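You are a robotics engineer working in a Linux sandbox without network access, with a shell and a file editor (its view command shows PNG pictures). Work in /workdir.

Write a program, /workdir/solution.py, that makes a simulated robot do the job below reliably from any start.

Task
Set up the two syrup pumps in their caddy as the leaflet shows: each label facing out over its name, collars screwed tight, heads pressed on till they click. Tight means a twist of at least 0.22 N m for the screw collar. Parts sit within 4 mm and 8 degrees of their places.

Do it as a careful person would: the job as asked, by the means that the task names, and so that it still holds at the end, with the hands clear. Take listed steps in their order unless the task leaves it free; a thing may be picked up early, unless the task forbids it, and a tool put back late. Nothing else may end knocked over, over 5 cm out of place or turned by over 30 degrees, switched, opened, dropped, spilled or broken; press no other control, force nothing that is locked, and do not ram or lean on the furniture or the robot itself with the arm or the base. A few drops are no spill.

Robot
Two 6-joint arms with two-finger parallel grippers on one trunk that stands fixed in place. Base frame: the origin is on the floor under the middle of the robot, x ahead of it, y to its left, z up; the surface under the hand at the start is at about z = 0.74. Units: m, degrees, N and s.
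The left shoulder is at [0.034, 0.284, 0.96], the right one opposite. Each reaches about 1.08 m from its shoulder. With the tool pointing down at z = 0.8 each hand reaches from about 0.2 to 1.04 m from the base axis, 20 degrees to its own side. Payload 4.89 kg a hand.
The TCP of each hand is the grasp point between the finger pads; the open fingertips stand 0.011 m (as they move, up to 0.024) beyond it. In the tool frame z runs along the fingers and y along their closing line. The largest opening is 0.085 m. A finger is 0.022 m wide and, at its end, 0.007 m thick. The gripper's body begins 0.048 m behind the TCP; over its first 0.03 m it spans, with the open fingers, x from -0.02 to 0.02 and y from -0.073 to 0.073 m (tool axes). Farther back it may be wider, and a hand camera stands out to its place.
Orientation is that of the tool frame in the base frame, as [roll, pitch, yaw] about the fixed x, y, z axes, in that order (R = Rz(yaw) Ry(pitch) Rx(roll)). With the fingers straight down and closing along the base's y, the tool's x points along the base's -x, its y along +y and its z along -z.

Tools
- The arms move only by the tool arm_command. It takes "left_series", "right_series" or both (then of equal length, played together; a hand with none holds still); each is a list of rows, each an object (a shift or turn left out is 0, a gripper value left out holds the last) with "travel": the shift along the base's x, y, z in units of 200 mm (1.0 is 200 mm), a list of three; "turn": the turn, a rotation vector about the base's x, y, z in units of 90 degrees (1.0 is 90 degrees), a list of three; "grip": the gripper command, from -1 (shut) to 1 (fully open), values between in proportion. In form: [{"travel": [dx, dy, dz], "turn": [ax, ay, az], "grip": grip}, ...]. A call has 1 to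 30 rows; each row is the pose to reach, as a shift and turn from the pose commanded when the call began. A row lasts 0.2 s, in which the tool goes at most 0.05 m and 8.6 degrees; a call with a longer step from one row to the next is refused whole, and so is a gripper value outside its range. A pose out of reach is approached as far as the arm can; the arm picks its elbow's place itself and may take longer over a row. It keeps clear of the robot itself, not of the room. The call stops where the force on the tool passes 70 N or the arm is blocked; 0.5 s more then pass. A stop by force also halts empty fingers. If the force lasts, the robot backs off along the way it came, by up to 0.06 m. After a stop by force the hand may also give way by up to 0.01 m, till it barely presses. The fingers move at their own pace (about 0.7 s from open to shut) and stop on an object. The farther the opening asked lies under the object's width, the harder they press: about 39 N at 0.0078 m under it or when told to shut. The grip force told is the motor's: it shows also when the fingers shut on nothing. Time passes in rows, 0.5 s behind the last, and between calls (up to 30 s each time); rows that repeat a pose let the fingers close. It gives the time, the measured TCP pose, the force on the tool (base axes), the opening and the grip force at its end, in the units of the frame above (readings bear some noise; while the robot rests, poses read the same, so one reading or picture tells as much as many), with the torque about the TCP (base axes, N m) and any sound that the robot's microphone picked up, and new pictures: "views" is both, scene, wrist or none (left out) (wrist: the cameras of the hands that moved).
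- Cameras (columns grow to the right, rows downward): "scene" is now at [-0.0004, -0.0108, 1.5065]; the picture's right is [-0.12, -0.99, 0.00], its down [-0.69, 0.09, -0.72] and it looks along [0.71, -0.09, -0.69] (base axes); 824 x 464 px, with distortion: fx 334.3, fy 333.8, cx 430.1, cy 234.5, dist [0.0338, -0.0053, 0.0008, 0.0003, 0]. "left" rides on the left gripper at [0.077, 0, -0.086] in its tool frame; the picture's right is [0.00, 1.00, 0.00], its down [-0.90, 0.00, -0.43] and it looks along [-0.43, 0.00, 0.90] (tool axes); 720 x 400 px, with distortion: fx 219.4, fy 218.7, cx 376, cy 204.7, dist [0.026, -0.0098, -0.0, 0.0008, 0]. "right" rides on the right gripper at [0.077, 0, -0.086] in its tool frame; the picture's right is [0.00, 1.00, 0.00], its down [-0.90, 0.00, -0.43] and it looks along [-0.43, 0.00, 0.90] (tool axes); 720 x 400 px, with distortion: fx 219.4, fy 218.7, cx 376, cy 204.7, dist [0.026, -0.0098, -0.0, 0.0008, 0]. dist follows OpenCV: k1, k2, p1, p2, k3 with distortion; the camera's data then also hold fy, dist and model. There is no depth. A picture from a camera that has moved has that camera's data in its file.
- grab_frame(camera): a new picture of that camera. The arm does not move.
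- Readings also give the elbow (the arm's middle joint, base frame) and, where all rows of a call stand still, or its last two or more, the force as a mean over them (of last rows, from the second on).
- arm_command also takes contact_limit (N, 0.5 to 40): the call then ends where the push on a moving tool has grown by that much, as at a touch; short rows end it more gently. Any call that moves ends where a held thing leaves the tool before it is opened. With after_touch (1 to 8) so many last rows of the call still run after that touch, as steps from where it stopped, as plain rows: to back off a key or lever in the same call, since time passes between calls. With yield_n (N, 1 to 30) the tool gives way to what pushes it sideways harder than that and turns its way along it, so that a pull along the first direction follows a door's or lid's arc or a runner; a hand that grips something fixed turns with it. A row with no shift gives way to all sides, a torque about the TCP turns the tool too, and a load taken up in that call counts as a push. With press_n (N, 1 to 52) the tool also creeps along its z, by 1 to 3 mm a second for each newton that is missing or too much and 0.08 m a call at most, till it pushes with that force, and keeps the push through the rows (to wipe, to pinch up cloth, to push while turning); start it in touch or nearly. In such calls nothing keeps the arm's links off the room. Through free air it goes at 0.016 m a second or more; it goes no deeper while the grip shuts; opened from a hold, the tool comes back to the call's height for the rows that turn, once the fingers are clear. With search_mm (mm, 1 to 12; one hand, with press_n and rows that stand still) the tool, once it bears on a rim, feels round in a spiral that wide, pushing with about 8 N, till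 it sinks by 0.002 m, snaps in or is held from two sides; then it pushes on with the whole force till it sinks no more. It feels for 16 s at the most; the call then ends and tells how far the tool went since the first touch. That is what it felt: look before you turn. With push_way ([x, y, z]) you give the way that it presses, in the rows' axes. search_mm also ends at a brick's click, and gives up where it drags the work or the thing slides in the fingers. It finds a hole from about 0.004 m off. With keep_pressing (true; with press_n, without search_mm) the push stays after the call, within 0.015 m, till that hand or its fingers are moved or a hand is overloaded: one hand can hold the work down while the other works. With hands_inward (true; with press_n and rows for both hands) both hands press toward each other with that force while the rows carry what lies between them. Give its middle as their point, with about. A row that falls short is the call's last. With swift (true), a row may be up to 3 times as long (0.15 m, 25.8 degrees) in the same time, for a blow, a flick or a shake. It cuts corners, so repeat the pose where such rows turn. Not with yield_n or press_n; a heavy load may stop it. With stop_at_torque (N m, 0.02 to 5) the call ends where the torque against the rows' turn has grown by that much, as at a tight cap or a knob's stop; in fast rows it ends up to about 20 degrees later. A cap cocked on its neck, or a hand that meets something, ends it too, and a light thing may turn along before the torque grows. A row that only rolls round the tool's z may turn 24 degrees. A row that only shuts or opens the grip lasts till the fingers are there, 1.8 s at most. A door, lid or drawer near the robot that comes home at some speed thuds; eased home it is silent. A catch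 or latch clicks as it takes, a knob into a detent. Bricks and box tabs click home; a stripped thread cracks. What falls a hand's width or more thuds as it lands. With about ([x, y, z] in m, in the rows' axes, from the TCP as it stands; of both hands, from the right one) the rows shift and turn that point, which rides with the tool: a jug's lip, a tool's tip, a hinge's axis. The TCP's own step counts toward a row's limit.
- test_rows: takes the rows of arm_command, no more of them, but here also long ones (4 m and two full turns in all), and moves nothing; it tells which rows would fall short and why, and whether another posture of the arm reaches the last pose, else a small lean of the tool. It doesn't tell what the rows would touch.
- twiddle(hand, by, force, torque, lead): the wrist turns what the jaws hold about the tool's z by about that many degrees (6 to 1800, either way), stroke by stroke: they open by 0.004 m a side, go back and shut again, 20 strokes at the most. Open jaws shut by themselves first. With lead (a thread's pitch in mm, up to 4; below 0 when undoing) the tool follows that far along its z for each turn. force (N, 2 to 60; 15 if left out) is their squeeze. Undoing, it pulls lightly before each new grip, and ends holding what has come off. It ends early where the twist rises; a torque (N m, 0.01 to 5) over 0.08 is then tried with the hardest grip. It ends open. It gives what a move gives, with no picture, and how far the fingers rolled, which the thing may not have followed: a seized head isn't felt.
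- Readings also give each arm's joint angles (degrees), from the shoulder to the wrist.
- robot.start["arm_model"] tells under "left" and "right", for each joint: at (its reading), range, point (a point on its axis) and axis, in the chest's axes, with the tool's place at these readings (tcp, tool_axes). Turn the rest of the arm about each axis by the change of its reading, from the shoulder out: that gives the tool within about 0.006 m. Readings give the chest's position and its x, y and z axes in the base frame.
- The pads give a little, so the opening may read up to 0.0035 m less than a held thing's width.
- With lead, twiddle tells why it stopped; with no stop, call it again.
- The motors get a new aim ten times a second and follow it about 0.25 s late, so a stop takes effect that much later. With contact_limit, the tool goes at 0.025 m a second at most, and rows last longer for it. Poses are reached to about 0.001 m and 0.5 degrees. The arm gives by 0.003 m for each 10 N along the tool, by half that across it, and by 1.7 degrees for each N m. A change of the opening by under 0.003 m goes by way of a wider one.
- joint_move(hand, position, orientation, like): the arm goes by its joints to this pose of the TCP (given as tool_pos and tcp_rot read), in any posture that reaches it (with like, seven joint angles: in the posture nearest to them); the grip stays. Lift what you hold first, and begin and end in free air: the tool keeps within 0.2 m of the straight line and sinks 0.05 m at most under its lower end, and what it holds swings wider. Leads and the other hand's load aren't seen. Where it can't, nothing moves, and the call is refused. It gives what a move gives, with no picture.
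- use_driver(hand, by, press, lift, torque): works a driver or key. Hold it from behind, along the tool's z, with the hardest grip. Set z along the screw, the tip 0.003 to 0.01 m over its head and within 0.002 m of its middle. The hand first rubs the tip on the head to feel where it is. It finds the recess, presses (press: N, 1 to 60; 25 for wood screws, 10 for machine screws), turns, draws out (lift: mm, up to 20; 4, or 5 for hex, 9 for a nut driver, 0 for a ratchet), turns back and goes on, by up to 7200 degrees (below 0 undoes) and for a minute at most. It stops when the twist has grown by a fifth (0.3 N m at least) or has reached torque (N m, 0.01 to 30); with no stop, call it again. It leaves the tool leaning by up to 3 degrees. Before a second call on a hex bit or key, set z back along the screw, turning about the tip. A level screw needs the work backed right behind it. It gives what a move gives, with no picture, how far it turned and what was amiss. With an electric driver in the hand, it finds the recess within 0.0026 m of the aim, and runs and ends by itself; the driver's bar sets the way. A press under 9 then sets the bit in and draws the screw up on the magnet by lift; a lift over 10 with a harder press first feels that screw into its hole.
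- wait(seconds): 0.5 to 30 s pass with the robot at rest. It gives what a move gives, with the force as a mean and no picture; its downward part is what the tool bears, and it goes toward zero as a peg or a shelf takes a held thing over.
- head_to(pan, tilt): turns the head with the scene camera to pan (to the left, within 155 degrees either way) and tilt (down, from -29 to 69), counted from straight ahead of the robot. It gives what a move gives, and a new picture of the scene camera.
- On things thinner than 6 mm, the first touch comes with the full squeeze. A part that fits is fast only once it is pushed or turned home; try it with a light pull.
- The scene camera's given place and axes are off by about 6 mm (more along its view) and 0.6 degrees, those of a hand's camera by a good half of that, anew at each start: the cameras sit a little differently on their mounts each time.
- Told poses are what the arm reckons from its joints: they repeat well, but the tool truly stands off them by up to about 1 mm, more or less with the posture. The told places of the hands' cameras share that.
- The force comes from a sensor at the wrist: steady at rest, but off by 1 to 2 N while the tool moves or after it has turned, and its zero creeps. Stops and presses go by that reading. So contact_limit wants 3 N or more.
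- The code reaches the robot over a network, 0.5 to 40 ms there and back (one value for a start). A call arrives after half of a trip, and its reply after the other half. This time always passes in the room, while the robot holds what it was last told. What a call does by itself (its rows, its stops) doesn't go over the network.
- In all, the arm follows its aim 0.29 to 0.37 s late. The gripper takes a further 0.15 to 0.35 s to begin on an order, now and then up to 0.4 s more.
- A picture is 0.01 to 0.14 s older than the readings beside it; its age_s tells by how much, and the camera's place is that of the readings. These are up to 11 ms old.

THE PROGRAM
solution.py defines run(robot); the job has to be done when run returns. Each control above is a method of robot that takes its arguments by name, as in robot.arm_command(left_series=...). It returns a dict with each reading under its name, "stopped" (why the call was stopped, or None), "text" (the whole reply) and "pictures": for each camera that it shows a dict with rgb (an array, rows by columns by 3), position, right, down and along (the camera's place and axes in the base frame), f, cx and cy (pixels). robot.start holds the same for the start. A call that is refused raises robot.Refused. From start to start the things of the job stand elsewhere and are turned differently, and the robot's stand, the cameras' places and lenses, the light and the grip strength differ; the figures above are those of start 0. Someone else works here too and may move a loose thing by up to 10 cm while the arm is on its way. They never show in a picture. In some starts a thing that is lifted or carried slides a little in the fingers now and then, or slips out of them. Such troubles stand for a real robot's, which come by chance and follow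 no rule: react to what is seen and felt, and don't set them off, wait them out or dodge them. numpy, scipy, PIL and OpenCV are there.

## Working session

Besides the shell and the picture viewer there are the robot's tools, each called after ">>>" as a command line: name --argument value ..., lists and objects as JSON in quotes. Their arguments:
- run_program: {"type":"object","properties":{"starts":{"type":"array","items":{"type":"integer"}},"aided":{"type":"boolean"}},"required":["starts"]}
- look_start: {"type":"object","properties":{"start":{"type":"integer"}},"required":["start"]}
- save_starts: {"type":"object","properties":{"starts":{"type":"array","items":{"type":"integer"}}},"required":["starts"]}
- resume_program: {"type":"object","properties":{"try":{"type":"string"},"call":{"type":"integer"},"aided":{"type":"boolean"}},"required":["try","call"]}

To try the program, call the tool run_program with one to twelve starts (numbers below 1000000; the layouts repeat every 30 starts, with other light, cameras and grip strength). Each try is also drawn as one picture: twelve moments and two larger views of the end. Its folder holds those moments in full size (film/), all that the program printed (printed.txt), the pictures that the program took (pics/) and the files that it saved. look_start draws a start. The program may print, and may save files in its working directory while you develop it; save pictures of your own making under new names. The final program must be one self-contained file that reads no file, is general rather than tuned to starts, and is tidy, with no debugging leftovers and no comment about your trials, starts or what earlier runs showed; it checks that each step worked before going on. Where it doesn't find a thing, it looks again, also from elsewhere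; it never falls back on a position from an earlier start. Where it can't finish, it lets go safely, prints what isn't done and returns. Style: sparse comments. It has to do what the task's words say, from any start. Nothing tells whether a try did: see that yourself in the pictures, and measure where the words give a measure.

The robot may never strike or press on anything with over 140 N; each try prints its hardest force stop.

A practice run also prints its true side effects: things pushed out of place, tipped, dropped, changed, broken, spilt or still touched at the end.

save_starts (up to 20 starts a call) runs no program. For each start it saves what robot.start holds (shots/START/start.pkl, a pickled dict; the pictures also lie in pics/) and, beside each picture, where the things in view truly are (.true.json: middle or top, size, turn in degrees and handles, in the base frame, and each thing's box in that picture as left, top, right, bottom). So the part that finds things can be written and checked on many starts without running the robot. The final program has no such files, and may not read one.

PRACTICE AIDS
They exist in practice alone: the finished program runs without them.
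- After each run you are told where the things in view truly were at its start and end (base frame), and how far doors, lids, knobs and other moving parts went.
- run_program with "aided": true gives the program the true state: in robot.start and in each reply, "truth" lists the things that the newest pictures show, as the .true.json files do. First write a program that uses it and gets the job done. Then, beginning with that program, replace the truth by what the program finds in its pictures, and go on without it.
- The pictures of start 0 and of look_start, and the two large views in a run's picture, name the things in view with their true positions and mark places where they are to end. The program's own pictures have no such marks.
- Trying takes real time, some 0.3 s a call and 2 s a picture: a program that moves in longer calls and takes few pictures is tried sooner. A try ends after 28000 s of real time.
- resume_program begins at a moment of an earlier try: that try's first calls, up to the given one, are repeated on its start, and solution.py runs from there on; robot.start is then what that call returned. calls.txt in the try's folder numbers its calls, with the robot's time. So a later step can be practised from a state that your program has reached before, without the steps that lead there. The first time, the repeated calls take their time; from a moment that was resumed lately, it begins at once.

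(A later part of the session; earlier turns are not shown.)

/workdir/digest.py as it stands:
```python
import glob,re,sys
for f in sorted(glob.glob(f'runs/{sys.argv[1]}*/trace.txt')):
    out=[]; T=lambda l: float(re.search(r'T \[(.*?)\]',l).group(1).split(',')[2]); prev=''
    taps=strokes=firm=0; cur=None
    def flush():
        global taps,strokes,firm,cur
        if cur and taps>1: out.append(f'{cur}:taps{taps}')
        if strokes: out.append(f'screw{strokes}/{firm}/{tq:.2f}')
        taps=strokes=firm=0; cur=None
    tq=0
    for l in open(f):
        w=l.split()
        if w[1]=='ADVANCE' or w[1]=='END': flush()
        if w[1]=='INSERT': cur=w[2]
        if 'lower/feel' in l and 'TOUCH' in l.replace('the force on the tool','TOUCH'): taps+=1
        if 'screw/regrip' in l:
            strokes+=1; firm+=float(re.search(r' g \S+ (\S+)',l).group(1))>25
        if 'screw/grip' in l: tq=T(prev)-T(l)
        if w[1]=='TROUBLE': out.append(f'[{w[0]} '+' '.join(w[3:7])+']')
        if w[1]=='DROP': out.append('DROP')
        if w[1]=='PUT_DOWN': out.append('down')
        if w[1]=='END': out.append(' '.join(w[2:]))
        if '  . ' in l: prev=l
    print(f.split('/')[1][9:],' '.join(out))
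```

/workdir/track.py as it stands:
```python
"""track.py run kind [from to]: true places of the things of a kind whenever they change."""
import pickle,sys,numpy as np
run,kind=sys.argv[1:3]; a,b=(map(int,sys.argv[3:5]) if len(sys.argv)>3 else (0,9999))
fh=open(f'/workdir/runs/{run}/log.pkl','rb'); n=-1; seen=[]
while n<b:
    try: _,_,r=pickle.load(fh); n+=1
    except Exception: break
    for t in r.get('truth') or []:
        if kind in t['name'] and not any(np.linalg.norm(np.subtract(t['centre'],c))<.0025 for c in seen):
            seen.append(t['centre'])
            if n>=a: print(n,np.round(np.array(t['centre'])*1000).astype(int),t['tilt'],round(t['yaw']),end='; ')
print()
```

```bash
cd /workdir; ls; ls src; wc -l src/*; cat build.sh; python digest.py 024 | head -120
```

```text
build.sh
camlib.py
det.sh
dev.py
digest.py
dims.py
e1.py
e2.py
e3.py
ed.py
explib.py
grip_fit.npz
grip_fit.py
logs.py
mont.py
old
pics
probe_self.py
prof.py
replay.py
res.sh
runs
scores.py
shots
sim.py
slides.py
solution.py
src
start0
survey_exp.py
t1.py
t2.py
t3.py
t4.py
t4s.py
t5.py
t6.py
t7.py
t8.py
t9.py
tr.py
track.py
tt.sh
u1.py
u2.py
u3.py
u4.py
u5.py
u6.py
u7.py
u8.py
u9.py
v1.py
v2.py
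v3.py
v4.py
v5.py
v6.py
v7.py
v8.py
w1.py
w10.py
w2.py
w3.py
w4.py
w5.py
w6.py
w7.py
w8.py
w9.py
why.py
x1.py
x2.py
x3.py
x4.py
y1.py
y2.py
y3.py
y4.py
y5.py
y6.py
y7.py
y8.py
a_geometry.py
b_parts.py
c_vision.py
d_search.py
dev_log.py
e_plan.py
f_arm.py
g_table.py
h_job.py
   151 src/a_geometry.py
   173 src/b_parts.py
   269 src/c_vision.py
   239 src/d_search.py
   137 src/dev_log.py
   325 src/e_plan.py
   124 src/f_arm.py
   206 src/g_table.py
   457 src/h_job.py
  2081 total
# usage: build.sh [dev]
cd /workdir; cat src/[a-z]_*.py > solution.py; [ "$1" = dev ] && cat src/dev_log.py >> solution.py; wc -l solution.py
180 down screw11/1/0.45 collar:taps3 screw11/1/0.43 t=836.8 cpu=86
182 down [56 caddy does not show] down screw11/1/0.40 screw10/1/0.49 t=800.9 cpu=81
184 down screw11/1/0.40 collar:taps2 screw11/1/0.39 t=852.6 cpu=81
186 down screw11/1/0.42 screw11/1/0.46 t=751.9 cpu=64
188 [110 barrel slipped out of] down screw11/1/0.41 screw11/1/0.35 head:taps2 [333 head slipped out of] [334 in row 2 (right] down [353 head slipped out of] t=907.1 cpu=125
190 down screw11/1/0.36 screw13/3/0.40 [351 head slipped out of] down down [432 head slipped out of] [433 in row 2 (left] down t=1059.0 cpu=129
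192 [40 catcher slipped out of] [61 catcher slipped out of] down down down [234 plunger slipped out of] screw11/0/0.39 screw11/0/0.40 [427 head does not show] t=1092.0 cpu=144
194 down collar:taps3 screw11/1/0.38 collar:taps3 screw11/1/0.42 t=755.3 cpu=63
195 down down screw11/1/0.37 screw11/1/0.48 t=836.4 cpu=77
198 down collar:taps3 screw13/0/0.42 screw12/0/0.44 t=840.4 cpu=65
204 screw12/1/0.39 screw11/1/0.37 t=704.1 cpu=62
208 down screw11/1/0.40 screw11/1/0.49 [314 head is not where] t=864.2 cpu=106
```

```bash
cd /workdir; cat src/f_arm.py src/g_table.py
```

```text
# ---------------------------------------------------------------- moving

class Astray(Trouble):
    """Things are not where they were thought to be."""

    def __init__(self, reason, *things):
        super().__init__(reason)
        self.things = things


class Arm:
    """One arm: the pose last commanded, the newest readings and what its hand holds."""

    def __init__(self, robot, hand):
        self.robot, self.hand, self.reply = robot, hand, robot.start
        self.aim, self.mount = self.pose, CAMERA
        self.parking = shift([0.42, 0.57 * SIDE[hand], 1.1]) @ DOWN
        self.part = self.hold = self.first_hold = self.width = None
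        self.sounds = ""

    def reading(self, name):
        return np.array(self.reply[f"{self.hand}_{name}"], float)

    @property
    def pose(self):
        turn = Rotation.from_euler("xyz", self.reading("tcp_rot"), degrees=True)
        return shift(self.reading("tool_pos")) @ spin(turn.as_rotvec(degrees=True))

    @property
    def opening(self):
        return float(np.clip(self.reading("finger_gap"), 0, FULL_OPENING))

    @property
    def held(self):
        return self.part and self.part.moved(self.pose @ self.hold)

    @property
    def clicked(self):
        return "snap" in self.sounds or "click" in self.sounds

    def row(self, pose, opening):
        row = {"travel": ((pose[:3, 3] - self.aim[:3, 3]) / 0.2).tolist(),
               "turn": (turn_between(self.aim, pose) / 90).tolist()}
        if opening is not None:
            row["grip"] = float(np.clip(2 * opening / FULL_OPENING - 1, -1, 1))
        return row

    def play(self, poses, openings=(), **options):
        """Goes through the poses, the first of them with these openings. True where a limit asked for ended it."""
        steps = list(itertools.zip_longest(poses, openings))
        for first in range(0, len(steps), 22):
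            some = steps[first:first + 22]
            way, rows = [self.aim] + [pose for pose, _ in some], [self.row(*step) for step in some]
            try:
                self.reply = self.robot.arm_command(**{f"{self.hand}_series": rows}, **options)
            except self.robot.Refused as refusal:
                raise Trouble(str(refusal)) from refusal
            stop = self.reply["stopped"]
            self.sounds += str(self.reply.get("heard") or "")
            self.follow(way, stop)
            if self.part and self.opening < self.width - 0.005:
                part, self.part = self.held, None
                raise Astray(f"the {part.kind} slipped out of the fingers", part)
            if "out of reach" in self.reply["text"]:
                self.aim = self.pose
                raise Trouble(f"the {self.hand} hand fell short")
            if stop and "asked" not in stop:
                raise Trouble(stop)
            if stop:
                return True
        return False

    def follow(self, way, stop):
        """Keeps track of the commanded pose, which the rows count from."""
        now = self.pose
        self.aim = way[-1]
        if stop and "on the row's line" in stop:
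            self.aim = min((pose for a, b in zip(way, way[1:]) for pose in line(a, b, 0.0002, 0.2)),
                           key=lambda pose: np.hypot(apart(pose, now), norm(turn_between(pose, now)) * MM))
        elif stop:
            self.aim = now
        if apart(self.aim, now) > 0.015 or norm(turn_between(self.aim, now)) > 4:
            self.aim = now

    def move(self, pose, step=0.02, degrees=6.0):
        self.play(line(self.aim, pose, step, degrees))

    def feel(self, pose, step, force=4.0):
        """Goes straight to the pose; True where it touched something on the way."""
        return self.play(line(self.aim, pose, step), contact_limit=force)

    def grip(self, opening):
        self.play([self.aim] * 2, [opening])

    def look(self):
        """A picture from the hand, which has to be in free air."""
        self.play([self.aim], views="wrist")
        self.aim = blend(self.aim, self.pose, 0.3)
        return self.view()

    def view(self):
        return View(self.reply["pictures"][self.hand], self.pose, self.mount, self.opening, self.held)

    def take(self, part, grasp):
        """Shuts the fingers on the part; False where they find nothing of its width."""
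        self.grip(0)
        if abs(self.opening - grasp.width) > 0.004:
            return False
        # The pads centre and square the part along their closing line only.
        error = inv(self.pose) @ part.pose @ grasp.pose
        self.hold = shift(error[:3, 3] * [1, 0, 1]) @ spin(turn_between(at(), error) * Y) @ inv(grasp.pose)
        self.part, self.width, self.first_hold = part, self.opening, self.hold
        return True

    def let_go(self):
        part, self.part = self.held, None
        self.grip(self.width + SLACK)
        return part

    def twist(self, point):
        """Torque on the hand about the upright axis through the point."""
        return (self.reading("wrist_torque") + np.cross(self.pose[:3, 3] - point, self.reading("force")))[2]


# ---------------------------------------------------------------- keeping track of the table

# Poses for an overview: x, y toward the hand's own side, yaw and outward lean.
SURVEY = ((0.56, 0.33, 0, 0), (0.56, 0.09, 0, 0), (0.66, 0.02, 75, 0), (0.82, 0.05, 0, 8),
          (0.88, 0.10, 150, 24), (0.90, 0.36, 90, 18), (0.80, 0.34, 0, 4))


def leaning(hand, place, yaw, lean):
    outward = unit((place - MOUNT * mirror(hand)) * [1, 1, 0])
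    return shift(place) @ spin(np.cross(outward, Z) * lean) @ pointing(yaw)


class Table:
    """Where the things are, and the arms that look at them. One arm works at a time; the other is parked."""

    def __init__(self, robot):
        self.arms = {hand: Arm(robot, hand) for hand in HANDS}
        self.arm = self.arms["left"]
        self.things, self.lost, self.clutter, self.carving = [], [], [], Clutter()
        self.edge, self.pockets = AREA[0, 0], POCKETS

    def one(self, kind):
        return ([thing for thing in self.things if thing.kind == kind] or self.need(kind))[0]

    def others(self, *things):
        return [thing for thing in self.things if thing not in things]

    def loose(self, *kinds):
        return [thing for thing in self.things if thing.kind in (kinds or FITTINGS) and not thing.support]

    def load(self, thing):
        """All that has been fitted onto a thing."""
        return [each for part in self.things if part.support is thing for each in (part, *self.load(part))]

    def room(self, hand, *without):
        idle = [Thing("hand", arm.parking, gripper(85)[-3:]) for arm in self.arms.values() if arm.hand != hand]
        return Room(self.others(*without) + self.clutter + idle)

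    def rooms(self, *without):
        return {hand: self.room(hand, *without) for hand in HANDS}

    def travel(self, hand, pose, opening=None):
        if self.arm.hand != hand:
            self.park()
        arm = self.arm = self.arms[hand]
        trip = hand, arm.aim, pose, laden(max(arm.opening, opening or 0), arm.part, arm.hold), self.room(hand)
        if arm.part:
            path = low_route(*trip, carry(arm.hold, arm.part.middle), self.edge) or route(*trip)
        else:
            path = route(*trip) or detour(*trip)
        if not path:
            raise NoWay(f"the {hand} hand has no clear way")
        arm.play(path, [opening])

    def park(self):
        self.travel(self.arm.hand, self.arm.parking)

    def survey(self):
        views = []
        for hand in sorted(HANDS, key=lambda hand: hand != self.arm.hand)[:1 if self.arm.part else 2]:
            for x, y, yaw, lean in SURVEY:
                with contextlib.suppress(NoWay):
                    self.travel(hand, leaning(hand, np.array([x, y * SIDE[hand], 1.01]), -SIDE[hand] * yaw, lean))
                    views.append(self.arm.look())
        return views

    def look_from(self, point, heading, distance=0.13):
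        """A picture of the point from that side of it, in a list that is empty where no camera gets there."""
        eye = np.r_[(point + spin(Z * heading)[:3, 0] * distance)[:2], 1.08]
        options = []
        for arm in [self.arm] if self.arm.part else self.arms.values():
            poses = np.array([leaning(arm.hand, eye, yaw, lean) @ shift(-CAMERA[:3, 3])
                              for yaw in range(0, 360, 20) for lean in (0, 15, 30)])
            sight = unit((inv(poses @ CAMERA) @ np.r_[point, 1])[:, :3])
            costs = (strain(arm.hand, poses, 0, arm.opening, self.room(arm.hand)) + 0.7 * (arm is not self.arm)
                     + 3 * ramp(abs(sight[:, 0]), 0.2, 0.8) ** 2 + 3 * ramp(abs(sight[:, 1] + 0.2), 0.1, 0.45) ** 2)
            options += [(cost, arm.hand, pose) for cost, pose in zip(costs, poses) if cost < 3]
        for _, hand, pose in sorted(options, key=lambda option: option[0])[:5]:
            with contextlib.suppress(NoWay):
                self.travel(hand, pose)
                return [self.arm.look()]
        return []

    def look_round(self, thing):
        point = np.r_[thing.centre[:2], TABLE]
        return [view for heading in (180, 90, 0, 270) for view in self.look_from(point, heading, 0.11)]

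    def explore(self):
        """Finds everything from the start."""
        views = {hand: [arm.view()] for hand, arm in self.arms.items()}
        self.park()
        self.arm = self.arms["right"]
        for view in self.survey():
            views[min(HANDS, key=lambda hand: distance_from(hand, view.tool[:3, 3]))].append(view)
        for hand, arm in self.arms.items():
            arm.mount = find_mount(views[hand])
            for view in views[hand]:
                view.mount = arm.mount
        views = views["right"] + views["left"]
        for kind in RESTS:
            count = COUNTS.get(kind, 1)
            sightings = search(kind, RESTS[kind][:1], views, self.things, 4 * count)
            found = [thing for score, thing in sightings if score > 0.5]
            self.things += found[:count]
            self.lost += [Thing(kind, None) for _ in range(count - len(found))]
        self.edge = table_edge(views, self.things)
        self.carve(views)
        for thing in self.things:
            self.read(thing, views)

    def carve(self, views):
        for view in views:
            self.carving.add(view, self.things)
        self.clutter = self.carving.boxes(self.things, self.edge)

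    def read(self, thing, views):
        """Finds the label of a bottle or the names on the caddy."""
        views, others = list(views), self.others(thing)
        if thing.kind == "caddy" and not self.load(thing):
            for aside in (0, 50, -50):
                if abs(plate_vote(thing, views, others)) < 0.15:
                    views += self.look_from(thing.centre, yaw_of(thing.pose) - 90 + aside)
            swapped = plate_vote(thing, views, others) < -0.05
            self.pockets = dict(zip(reversed(POCKETS), POCKETS.values())) if swapped else POCKETS
        if thing.kind in POCKETS and not thing.toppled:
            votes = label_votes(thing, views, others)
            for side in np.argsort(-votes):
                if votes.max() < 0.15 and np.sort(votes)[-2] > -0.3:
                    views += self.look_from(thing.centre, yaw_of(thing.pose) - 90 + 90 * side)
                    votes = label_votes(thing, views, others)
            thing.pose = thing.pose @ spin(Z * 90 * votes.argmax())

    def look(self):
        """A picture from where the hand is, which has to show the things nearby in their places."""
        view, missing = self.arm.look(), []
        for thing in self.things:
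            if thing.support or thing.kind == "leaflet" or thing.doubts > 1 or norm(view.eye - thing.centre) > 0.33:
                continue
            others = self.others(thing)
            points = carry(thing.pose, np.concatenate([solid.skin for solid in thing.outlined]))
            if view.sees(points + unit(view.eye - points) * MM, thing, others).mean() > 0.3:
                _, quality, seen = fit(thing, [view], others, sliding(thing, 2), 6)
                missing += [thing] * bool(seen > 10 and quality < 0.3 * USUAL[thing.kind])
        if missing:
            raise Astray(f"the {missing[0].kind} is not where it was", *missing)
        return view

    def refit(self, things, views, ways, least=0.45, reach=10):
        """Corrects the poses of things that move as one; False where the views don't show them there."""
        first = things[0]
        group, quality, _ = fit(as_one(things), views, self.others(*things), ways, reach)
        if quality < least * min(USUAL[thing.kind] for thing in things):
            return False
        change = group.pose @ inv(first.pose)
        for thing in {*things, *self.load(first)}:
            thing.pose = change @ thing.pose
        return True

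    def expect(self, thing, view, mm=3.0):
        """Corrects the pose of a thing on the table. The view has to show it, unless a search just found it there."""
        if not self.refit([thing], [view], sliding(thing, mm), 0.55, 10 + 4 * (mm > 3)) and not thing.doubts:
            raise Astray(f"the {thing.kind} does not show where it should be", thing)

    def spot(self, thing, views):
        """The score of the best sighting of a thing, and the thing as it is seen there."""
        load = self.load(thing)
        found = views and search(thing.kind, RESTS[thing.kind], views, self.others(thing, *self.lost, *load),
                                 solids=load and as_one([thing, *load]).solids, fallen=thing.kind in FITTINGS)
        return (found[0][0] * (1.3 if load else 1), found[0][1]) if found else (0.0, None)

    def find(self, thing):
        """Looks round the thing's last place, then all over the table, and closely at what turns up."""
        views = [] if thing.pose is None else self.look_round(thing)
        score, found = self.spot(thing, views)
        if score < 0.62 or norm((found.centre - thing.centre)[:2]) > 0.16:
            if score < 0.62:
                views += self.survey()
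                found = self.spot(thing, views)[1]
            views += self.look_round(found) if found else []
            score, found = self.spot(thing, views)
        if score < 0.55:
            self.things = self.things if self.load(thing) else self.others(thing)
            return False
        if thing.pose is not None:
            thing.doubts = (thing.doubts + 1) * (norm(found.centre - thing.centre) < 0.004)
            thing.home &= norm(found.centre - thing.centre) < 0.02
            for part in self.load(thing):
                part.pose = found.pose @ inv(thing.pose) @ part.pose
        thing.pose, thing.support = found.pose, found.support
        self.things = self.others(thing) + [thing]
        self.carve(views)
        self.read(thing, views)
        return True

    def find_lost(self):
        while self.lost:
            self.find(self.lost[0])
            self.lost.pop(0)

    def need(self, kind):
        """The loose things of a kind, looked for again where none is known."""
        if not self.loose(kind) and not self.find(Thing(kind, None)):
            raise Trouble(f"the {kind} is nowhere to be seen")
        return self.loose(kind)
```

```bash
cd /workdir; cat src/h_job.py
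```

```text
# ---------------------------------------------------------------- the job

STEPS = ([("catcher", "caddy")] + [(bottle, "caddy") for bottle in POCKETS]
         + list(itertools.product(("barrel", "plunger", "collar", "head"), POCKETS)))
RING = [spin(Z * angle)[:3, 0] for angle in (0, 180, 60, 240, 120, 300)]
RINGS = RING + [1.75 * np.cross(Z, way) for way in RING]
PITCH, TIGHT = 0.003, 0.36
POCKET_PLAY = 5  # degrees by which a bottle turns along with its collar
ON_SEAT = freedom((X, 1.5), (Y, 1.5), (Z, 3, ON_THE_SPOT))


def taps(kind, seat, height):
    """The shifts and turns to try for a part that has come down on a rim so many mm over its seat."""
    if kind != "catcher":
        return [(way * (0.005 if height > 70 else 0.0012), 0) for way in RINGS]
    grid = sorted(itertools.product(range(-3, 4), range(-2, 3), range(-1, 2)),
                  key=lambda steps: np.sqrt(np.abs(steps)) @ (0.9, 1, 1.1))
    return [(seat[:3, :2] @ (0.0016 * along, 0.0013 * across), 0.7 * turn) for along, across, turn in grid[1:25]]


class Job(Table):

    def fitted(self, kind, support):
        return next((part for part in self.things
                     if part.kind == kind and part.support and part.support.kind == support), None)

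    def open_steps(self):
        return [step for step in STEPS if not (self.fitted(*step) and self.fitted(*step).home)]

    def guides(self, support):
        """The things that show where the next part goes."""
        support = self.one(support)
        return [support] if support.kind == "caddy" else self.load(support)[-2:] or [support]

    def seat(self, kind, support):
        """The pose in which a part comes to rest."""
        caddy = self.one("caddy")
        if support == "caddy":
            return caddy.pose @ self.pockets.get(kind, TRAY)
        seat = caddy.pose @ self.pockets[support] @ at(z=FITTINGS[kind].height) @ spin(-Z * POCKET_PLAY / 2)
        seat[:2, 3] = self.guides(support)[-1].pose[:2, 3]
        return seat

    def seats(self, kind, support):
        return alike(kind, self.seat(kind, support))

    def spot(self, thing, views):
        """A part that was lost over its seat may have fallen onto it."""
        sightings, (kind, support) = [super().spot(thing, views)], self.open_steps()[0]
        if thing.kind == kind and thing.pose is not None and self.loose("caddy"):
            seated = thing.moved(self.seat(kind, support))
            if norm((seated.centre - thing.centre)[:2]) < 0.03:
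                seated, quality, _ = fit(seated, nearest_views(seated, views), self.others(thing), ON_SEAT)
                seated.support = self.one(support)
                sightings.append((0.75 * quality / USUAL[kind], seated))
        return max(sightings, key=lambda sighting: sighting[0])

    def plan(self, part, support, rooms):
        """The move that fits a part; none for one that first has to be set down squarely."""
        if part.toppled or (part.kind == "catcher" and rooms["left"].clearance(part.solids, part.pose[None]) < MM):
            return None
        picks = picks_of(part, GRASPS[part.kind], rooms)
        return plan_move(part, picks, self.seats(part.kind, support), rise_of(part), rooms)

    def in_the_way(self, thing, poses, margin):
        """Loose parts that the thing would meet in these poses."""
        return [part for part in self.loose()
                if part is not thing and Room([part]).clearance(thing.solids, np.array(poses)).min() < margin]

    def grasp(self, part, move):
        opening, lift = move.grasp.width + SLACK, lift_of(part)
        near = raised(part.pose @ move.grasp.pose, lift)
        part.tried.append(move)
        for reach in (2, 0.94, 0.88, 0.82):
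            with contextlib.suppress(NoWay):
                self.travel(move.hand, drawn_in(move.hand, near, max(0.93, near[2, 3] + 0.04), reach), opening)
                self.expect(part, self.look())
                break
        self.travel(move.hand, raised(part.pose @ move.grasp.pose, lift), opening)
        self.expect(part, self.look(), 2)
        arm, tool = self.arm, part.pose @ move.grasp.pose
        arm.move(raised(tool, lift - 0.005))
        touched = arm.feel(tool, 0.004) and apart(arm.pose, tool) > 0.003
        if touched or not arm.take(part, move.grasp):
            arm.grip(opening)
            arm.move(raised(tool, lift))
            raise Astray(f"the fingers missed the {part.kind}", part)
        part.support, part.doubts, part.tried = None, 0, []
        self.things.remove(part)

    def pick(self, part, move):
        self.grasp(part, move)
        self.arm.move(raised(self.arm.aim, lift_of(part)), 0.012)

    def check_hold(self):
        """A look that also finds how far the held part has slid down or swung in the fingers."""
        arm, view = self.arm, self.look()
        held, view.held = arm.part.moved(arm.pose @ arm.first_hold), []
        across, lever = arm.pose[:3, 1], held.centre - carry(arm.pose, Z * 0.017)
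        ways = [(Z, 5), (Z, 1, ON_THE_SPOT)]
        if held.kind == "catcher":
            ways = ways[1:]
        if held.kind in ("barrel", "plunger") and tilt_of(arm.hold) < 155:
            ways = [(Z, 2.5), (across, 5, lever), (np.cross(across, held.pose[:3, 2]), 0.7, lever)]
        slid, quality, _ = fit(held, [view], self.things, freedom((X, 0.6), (Y, 0.6), *ways), 20)
        if held.kind == "head":
            ways = freedom((X, 0.6), (Y, 0.6), (Z, 3), (Z, 1.5, ON_THE_SPOT), (across, 8, lever))
            swung, better, _ = fit(fit(held, [view], self.things, ways, 20)[0], [view], self.things, ways, 8)
            if better > quality + 0.035:
                slid, quality = swung, better
        if quality > 0.5 * USUAL[held.kind]:
            arm.hold = inv(arm.pose) @ slid.pose
        view.held = [arm.held]
        return view

    def carry_over(self, goals, rise, spare=0.002):
        """Brings the held part over the easiest of these poses and gives its number."""
        arm = self.arm
        tools = np.reshape(goals, (-1, 4, 4)) @ inv(arm.hold)
        costs = strain(arm.hand, raised(tools, spare), rise - spare, arm.width + SLACK, self.room(arm.hand))
        costs += [0.0005 * norm(turn_between(arm.aim, tool)) for tool in tools]
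        for k in np.argsort(costs)[:min(8, np.isfinite(costs).sum())]:
            with contextlib.suppress(NoWay):
                self.travel(arm.hand, raised(tools[k], rise))
                return k
        raise NoWay(f"the {arm.part.kind} can't be brought there as it is held")

    def put_down(self, places):
        arm = self.arm
        place = places[self.carry_over(places, 0.04, 0.008)]
        self.check_hold()
        tool = place @ inv(arm.hold)
        arm.move(raised(tool, 0.018))
        arm.feel(raised(tool, -0.008), 0.002)
        part = arm.let_go().moved(place)
        self.things.append(part)
        arm.play([raised(arm.aim @ at(z=-back), up * MM) for back, up in ((7, 1), (15, 2), (15, 15), (15, 30))])
        if tipped(place):
            self.lost.append(part)
        else:
            view = self.look()
            self.expect(part, view)
            self.read(part, [view])
        return part

    def put_away(self):
        """Puts the held part down wherever that can be done."""
        arm, kind = self.arm, self.arm.part.kind
        for lay in LAYS[kind]:
            with contextlib.suppress(NoWay):
                return self.put_down([pose for place in free_places(arm.held, lay, self.room(arm.hand), self.edge)[:100]
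                                      for pose in alike(kind, place)])
        raise NoWay(f"the {kind} can't be put down")

    def moves_aside(self, part, lay, support, keep_free):
        """Moves that put a part down in the open that way up; with a support, so that it can go on from there."""
        rooms, room = self.rooms(part), Room(self.others(part) + self.clutter + list(keep_free))
        picks = picks_of(part, grasps_for(part.kind, lay), rooms)[:60]
        righting = [grasp for better in LAYS[part.kind] if tilt_of(better) < tilt_of(lay) - 45
                    for grasp in grasps_for(part.kind, better)]
        for place in free_places(part, lay, room, self.edge)[:40] if picks else []:
            onward = move = plan_move(part, picks, alike(part.kind, place), 0.04, rooms)
            if move and support and righting:
                onward = next(iter(picks_of(part.moved(place), righting, rooms)), None)
            elif move and support and not tipped(lay):
                onward = self.plan(part.moved(place), support, rooms)
            if onward:
                yield move._replace(cost=move.cost + onward.cost)

    def set_aside(self, part, support=None, keep_free=()):
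        """Puts a part down in the open; False where it can't."""
        if self.uncover(part):
            return True
        best, *others = LAYS[part.kind]
        for lay in [best] + [lay for lay in others if tilt_of(lay) < tilt_of(part.pose) + 25]:
            moves = list(itertools.islice(self.moves_aside(part, lay, support, keep_free), 8))
            if moves:
                move = moves[np.argmin([move.cost + 0.03 * rank for rank, move in enumerate(moves)])]
                self.pick(part, move)
                self.put_down([move.goal])
                return True
        return False

    def uncover(self, thing):
        """Takes off a part that lies on the thing, if there is one."""
        over = [part for part in self.in_the_way(thing, [raised(thing.pose, h) for h in (0.008, 0.02)], -0.002)
                if part.kind == "barrel" and part.centre[2] > thing.pose[2, 3]]
        return any(self.set_aside(part) for part in over if thing.kind != "barrel" or part.centre[2] > thing.centre[2])

    def draw_caddy_near(self):
        """Slides the caddy within easy reach; False while there is more to do."""
        caddy, = self.need("caddy")
        if caddy.home:
            return True
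        goal = caddy_place(caddy, self.others(caddy, *self.loose(), *self.load(caddy)) + self.clutter, self.loose())
        if goal is None:
            caddy.home = True
            return True
        for part in self.in_the_way(caddy, [caddy.pose, blend(caddy.pose, goal, 0.5), goal], 0.006):
            if self.set_aside(part, keep_free=[caddy.moved(goal)]):
                return False
        load = self.load(caddy)
        rooms = self.rooms(caddy)
        move = plan_move(caddy, picks_of(caddy, GRASPS["caddy"], rooms), [goal], lift_of(caddy), rooms)
        if move:
            self.grasp(caddy, move)
            self.things.append(caddy)
            self.arm.part = None
            self.arm.move(goal @ inv(caddy.pose) @ self.arm.aim, 0.005, 2)
            for thing in load + [caddy]:
                thing.pose = goal @ inv(caddy.pose) @ thing.pose
            self.arm.let_go()
            self.arm.move(raised(self.arm.aim, lift_of(caddy)))
            caddy.home = True
            self.expect(caddy, self.arm.look(), 4)
        caddy.home = True
        return True

    def fetch(self, kind, support):
        """Picks up a part so that it can be fitted, or else makes that easier."""
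        parts = self.need(kind)
        seat = self.seat(kind, support)
        for part in self.in_the_way(parts[0], [seat, raised(seat, 0.02)], 0.002):
            if self.set_aside(part):
                return
        plans = [(move, part) for part in parts if (move := self.plan(part, support, self.rooms(part)))]
        if plans:
            move, part = min(plans, key=lambda plan: plan[0].cost)
            if not self.uncover(part):
                self.pick(part, move)
        elif not any(self.set_aside(part, support) for part in parts):
            if not (any(map(self.clear_round, parts)) or any(map(self.nudge, parts))):
                raise Astray(f"no hand can bring the {kind} to its place", *parts)

    def clear_round(self, part):
        """Takes away one of the loose parts that crowd this one."""
        ring = Thing("ring", on_table(*part.centre[:2], 0), [rod("glass", 260, 0, 20)])
        crowd = [other for other in self.loose() if other is not part and norm(other.centre - part.centre) < 0.14]
        return any(self.set_aside(other, keep_free=[ring])
                   for other in sorted(crowd, key=lambda other: norm(other.centre - part.centre)))

    def nudge(self, part):
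        """Pushes a part that no hand can take to where there is more room."""
        for _, hand, start, end in sorted(pushes(part, self.rooms(part), self.edge), key=lambda push: push[0]):
            with contextlib.suppress(NoWay):
                self.travel(hand, raised(start, 0.05), 0)
                self.lost.append(part)
                self.arm.grip(0)
                if not self.arm.feel(start, 0.004):
                    self.arm.feel(end, 0.003, 8)
                self.arm.move(raised(self.arm.aim, 0.05))
                part.pose = shift(0.7 * (self.arm.aim - start)[:3, 3] * [1, 1, 0]) @ part.pose
                return True
        return False

    def lower(self, seat):
        """Lowers the held part until its seat bears it, tapping round on a rim. False where it does not get there."""
        arm, kind = self.arm, self.arm.part.kind
        fitting, tool = FITTINGS[kind], seat @ inv(arm.hold)
        arm.move(raised(tool, (fitting.depth + max(fitting.slack, 3)) * MM))
        level, aims, middle = np.inf, [tool], seat[:3, 3]
        while aims:
            aim = aims.pop(0)
            if level < np.inf:
                arm.play([raised(arm.aim, 0.003), raised(aim, (level + 3) * MM)])
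            if not arm.feel(raised(aim, -(fitting.slack + 4) * MM), 0.002):
                return False
            height = (arm.pose[2, 3] - tool[2, 3]) / MM
            if height < fitting.slack:
                return True
            if kind == "barrel" and 70 < height < 110:
                return False  # its tube has gone down beside the neck
            if kind == "catcher" and height < 4.5:
                return False  # it has slid or swung in the fingers
            if height < level - 4:
                level = height
                aims = [shift(step) @ spin_about(middle, Z * turn) @ aim for step, turn in taps(kind, seat, height)]
        return False

    def insert(self, kind, support):
        arm, guides = self.arm, self.guides(support)
        for _ in range(2):
            number = self.carry_over(self.seats(kind, support), rise_of(arm.part))
            height, view = arm.aim[2, 3], self.check_hold()
            if support == "caddy":
                self.expect(guides[0], view)
            elif kind != "barrel":
                self.refit(guides, [view], ON_SEAT[:, :2])
            arm.sounds = ""
            if self.lower(self.seats(kind, support)[number]) or (kind == "head" and arm.clicked):
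                return
            arm.move(raised(arm.aim, height - arm.aim[2, 3]), 0.01)
        self.lost.append(self.one("caddy"))
        raise NoWay(f"the {kind} does not go in")

    def settle(self, kind, support):
        """Brings the held part home from its seat, lets go of it and checks it."""
        arm, seat = self.arm, self.seat(kind, support)
        home = raised(seat, -FITTINGS[kind].travel * MM)
        part, arm.part = arm.held, None
        part.support = self.one(support)
        self.things.append(part)
        try:
            if kind == "collar" and self.held_aslant(part):
                return
            if kind == "collar":
                self.screw(part, home)
            if kind == "head":
                self.press(part, home)
        finally:
            arm.grip(arm.width + SLACK)
            arm.move(raised(arm.aim, 0.035), 0.015)
        part.pose, part.home = home, kind in ("collar", "head")
        self.confirm(part, [arm.look()])

    def held_aslant(self, part):
        """Whether a part on its seat is better taken anew, from nearer straight above."""
        tilt = tilt_of(self.arm.aim)
        return tilt < 175 and any(tilt_of(pick.grasp.pose) > tilt + 10
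                                  for pick in picks_of(part, GRASPS[part.kind], self.rooms(part))[:1])

    def confirm(self, part, views):
        """Looks whether a part is in its place, a bottle with its label and a head with its spout to the front."""
        if not (self.refit([part], views, ON_SEAT) or self.refit([part], self.look_round(part), ON_SEAT) or part.home):
            part.support = None
            raise Astray(f"the {part.kind} does not show in its place", part)
        if part.kind in POCKETS:
            self.read(part, views)
        askew = abs(wrap(yaw_of(part.pose) - yaw_of(self.one("caddy").pose)))
        if part.kind in POCKETS and askew > 45:
            part.support = None
            raise Trouble(f"the label of the {part.kind} does not face out")
        part.home = part.kind != "head" or askew < 6

    def press(self, head, home):
        """Turns the spout to the front and presses the head down till it clicks."""
        arm = self.arm
        arm.move(spin_about(head.pose[:3, 3], Z * wrap(yaw_of(home) - yaw_of(head.pose))) @ arm.aim, degrees=3)
        if head.pose[2, 3] < home[2, 3] + 0.002:
            return
        for _ in range(16):
            arm.move(raised(arm.aim, -0.0015))
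            if arm.clicked:
                return
            if arm.reading("force")[2] > 30:
                break
        raise Trouble("the head does not click")

    def stroke_range(self, collar, depth):
        """How far the hand can turn back and on about the collar, in degrees."""
        arm = self.arm
        limits = []
        for angles in (np.arange(10, 121, 10), -np.arange(10, 121, 10)):
            poses = np.array([spin_about(collar.centre, Z * angle) @ raised(arm.aim, -depth) for angle in angles])
            costs = strain(arm.hand, poses, depth, arm.width + SLACK, self.room(arm.hand, collar))
            limits.append(max(5, 10 * np.argmin(np.r_[costs < 2.5, False])))
        return np.array(limits) * [1, -1] * min(1, 120 / sum(limits))

    def screw(self, collar, home):
        """Runs the collar down in light strokes, then twists it tight with a firm grip."""
        arm = self.arm
        base, start, depth = arm.aim, collar.pose, collar.pose[2, 3] - home[2, 3]
        back, on = self.stroke_range(collar, depth)
        axis, angle, sunk, let_go = start[:3, 3], 0.0, 0.0, -np.inf

        def pose_at(angle, sunk):
            return raised(spin_about(axis, Z * angle) @ base, -min(sunk, depth))

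        def regrip(opening):
            arm.grip(arm.width + 0.008)
            way = [pose_at(a, sunk) for a in np.linspace(angle, back, 2 + int(abs(back - angle) / 20))[1:]]
            arm.play(way + way[-1:] * 3, [None] * (len(way) + 1) + [opening], swift=True)

        for _ in range(80):
            regrip(arm.width - 0.0035)
            steps = np.linspace(0, back - on, 2 + int((back - on) / 8))[1:]
            stopped = arm.play([pose_at(back - step, sunk + step / 360 * PITCH) for step in steps], stop_at_torque=0.15)
            angle = turn_between(base, arm.aim)[2]
            sunk += (back - angle) / 360 * PITCH
            collar.pose = raised(start, -min(sunk, depth))
            if stopped and sunk > depth - 0.006:
                regrip(0)
                slack = arm.twist(axis)
                for angle in np.arange(back, max(on, back - 36), -1.5)[1:]:
                    arm.play([pose_at(angle, sunk)] * 3)
                    if (twist := arm.twist(axis)) - max(slack, let_go) > TIGHT:
                        arm.grip(arm.width + 0.008)
                        if twist - (let_go := arm.twist(axis)) > 0.85 * TIGHT:
                            return
                        break
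            if sunk > depth + 0.009:
                break
        raise Trouble("the collar does not come tight")

    def advance(self, kind, support):
        """Does the next bit of work on a step."""
        self.find_lost()
        part = self.fitted(kind, support)
        if part and not FITTINGS[kind].travel:
            self.confirm(part, [])
        elif part:
            for move in picks_of(part, GRASPS[kind], self.rooms(part))[:1]:
                self.grasp(part, move)
                self.settle(kind, support)
        elif self.arm.part:
            self.deliver(kind, support)
        elif self.draw_caddy_near():
            self.fetch(kind, support)

    def deliver(self, kind, support):
        """Fits the held part, or puts it down to begin anew with it."""
        try:
            if self.arm.part.kind != kind:
                raise NoWay("another part comes first")
            self.insert(kind, support)
        except NoWay as reason:
            raise Astray(str(reason), self.put_away()) from reason
        self.settle(kind, support)

    def work(self):
        self.explore()
        tries = collections.Counter()
        while (steps := self.open_steps()) and tries[steps[0]] < 20:
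            tries[steps[0]] += 1
            try:
                self.advance(*steps[0])
            except Trouble as trouble:
                print(trouble)
                self.lost += [thing for thing in getattr(trouble, "things", ()) if thing not in self.lost]

    def let_down(self):
        """Lowers the held part straight onto whatever is under it, and lets go."""
        arm, start = self.arm, self.arm.aim
        arm.feel(raised(start, TABLE - start[2, 3]), 0.004)
        self.things.append(arm.let_go())
        arm.move(start)

    def leave(self):
        """Puts down what is still held and takes the hands away."""
        for release in (self.put_away, self.put_away, self.let_down, self.arm.let_go):
            with contextlib.suppress(Trouble):
                if self.arm.part:
                    release()
                return self.park()


def run(robot):
    job = Job(robot)
    try:
        job.work()
    except Trouble as trouble:
        print(trouble)
    job.leave()
    for kind, support in job.open_steps():
        print(f"not done: {kind} on {support}")
```

```bash
cd /workdir; ls runs | tail -15; ls runs/024_start186 runs/024_start182; python track.py runs/024_start182 caddy | head -40; python track.py runs/024_start186 head | tail -20
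```

```text
021_start177
022_start169
023_start132
024_start180
024_start182
024_start184
024_start186
024_start188
024_start190
024_start192
024_start194
024_start195
024_start198
024_start204
024_start208
runs/024_start182:
calls.txt
film
film.png
find56.pkl
log.pkl
pics
printed.txt
solution.py
state100.pkl
state111.pkl
state120.pkl
state129.pkl
state144.pkl
state152.pkl
state161.pkl
state170.pkl
state178.pkl
state187.pkl
state195.pkl
state204.pkl
state250.pkl
state258.pkl
state30.pkl
state304.pkl
state313.pkl
state330.pkl
state339.pkl
state46.pkl
state54.pkl
state56.pkl
state73.pkl
state81.pkl
state91.pkl
trace.txt

runs/024_start186:
calls.txt
film
film.png
log.pkl
pics
printed.txt
solution.py
state100.pkl
state115.pkl
state124.pkl
state134.pkl
state142.pkl
state150.pkl
state158.pkl
state167.pkl
state175.pkl
state231.pkl
state239.pkl
state299.pkl
state30.pkl
state308.pkl
state325.pkl
state333.pkl
state39.pkl
state46.pkl
state55.pkl
state65.pkl
state73.pkl
state83.pkl
state91.pkl
trace.txtTraceback (most recent call last):
  File "/workdir/track.py", line 4, in <module>
    fh=open(f'/workdir/runs/{run}/log.pkl','rb'); n=-1; seen=[]
FileNotFoundError: [Errno 2] No such file or directory: '/workdir/runs/runs/024_start182/log.pkl'
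Traceback (most recent call last):
  File "/workdir/track.py", line 4, in <module>
    fh=open(f'/workdir/runs/{run}/log.pkl','rb'); n=-1; seen=[]
FileNotFoundError: [Errno 2] No such file or directory: '/workdir/runs/runs/024_start186/log.pkl'
```

```bash
cd /workdir; python track.py 024_start182 caddy | head -30; python track.py 024_start186 head | tail -14; sed -n 1,80p runs/024_start182/calls.txt | cut -c1-150 | sed -n 28,76p
```

```text
0 [837 -23 762] 0 38; 46 [778 -37 762] 0 36; 
0 [ 518 -420  752] 0 -156; 0 [ 639 -433  752] 0 10; 308 [ 518 -420  797] 0 -156; 309 [ 716 -127  844] 0 -86; 310 [784 -36 964] 3 -67; 312 [785 -37 948] 3 -63; 313 [786 -37 938] 3 -63; 319 [786 -37 935] 3 -63; 322 [786 -37 931] 3 -63; 333 [ 638 -433  796] 0 10; 334 [ 804 -170  965] 0 -54; 335 [ 834 -124  965] 0 -64; 337 [ 834 -125  948] 0 -64; 338 [ 834 -125  939] 0 -64; 345 [ 834 -124  936] 0 -64; 347 [ 834 -124  932] 0 -64; 
28 52.6 s arm_command
29 56.1 s arm_command
30 56.9 s arm_command
31 89.9 s arm_command
32 95.2 s arm_command
33 96.9 s arm_command
34 98.4 s arm_command
35 99.2 s arm_command
36 100.5 s arm_command
37 103.3 s arm_command
38 104.7 s arm_command
39 106.1 s arm_command
40 109.1 s arm_command
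41 109.9 s arm_command
42 111.2 s arm_command
43 113.7 s arm_command
44 115.1 s arm_command
45 116.5 s arm_command
46 117.4 s arm_command
47 121.0 s arm_command
48 121.9 s arm_command
49 123.3 s arm_command
50 124.1 s arm_command
51 125.2 s arm_command
52 128.0 s arm_command
53 130.2 s arm_command
54 131.7 s arm_command
55 135.7 s arm_command
56 136.5 s arm_command
57 142.0 s arm_command
58 142.8 s arm_command
59 143.6 s arm_command
60 145.5 s arm_command
61 146.3 s arm_command
62 148.9 s arm_command
63 149.7 s arm_command
64 155.0 s arm_command
65 157.2 s arm_command
66 158.0 s arm_command
67 168.0 s arm_command
68 168.8 s arm_command
69 170.0 s arm_command
70 175.1 s arm_command
71 176.6 s arm_command
72 177.8 s arm_command
73 178.6 s arm_command
74 187.7 s arm_command
75 188.5 s arm_command
76 189.6 s arm_command
```

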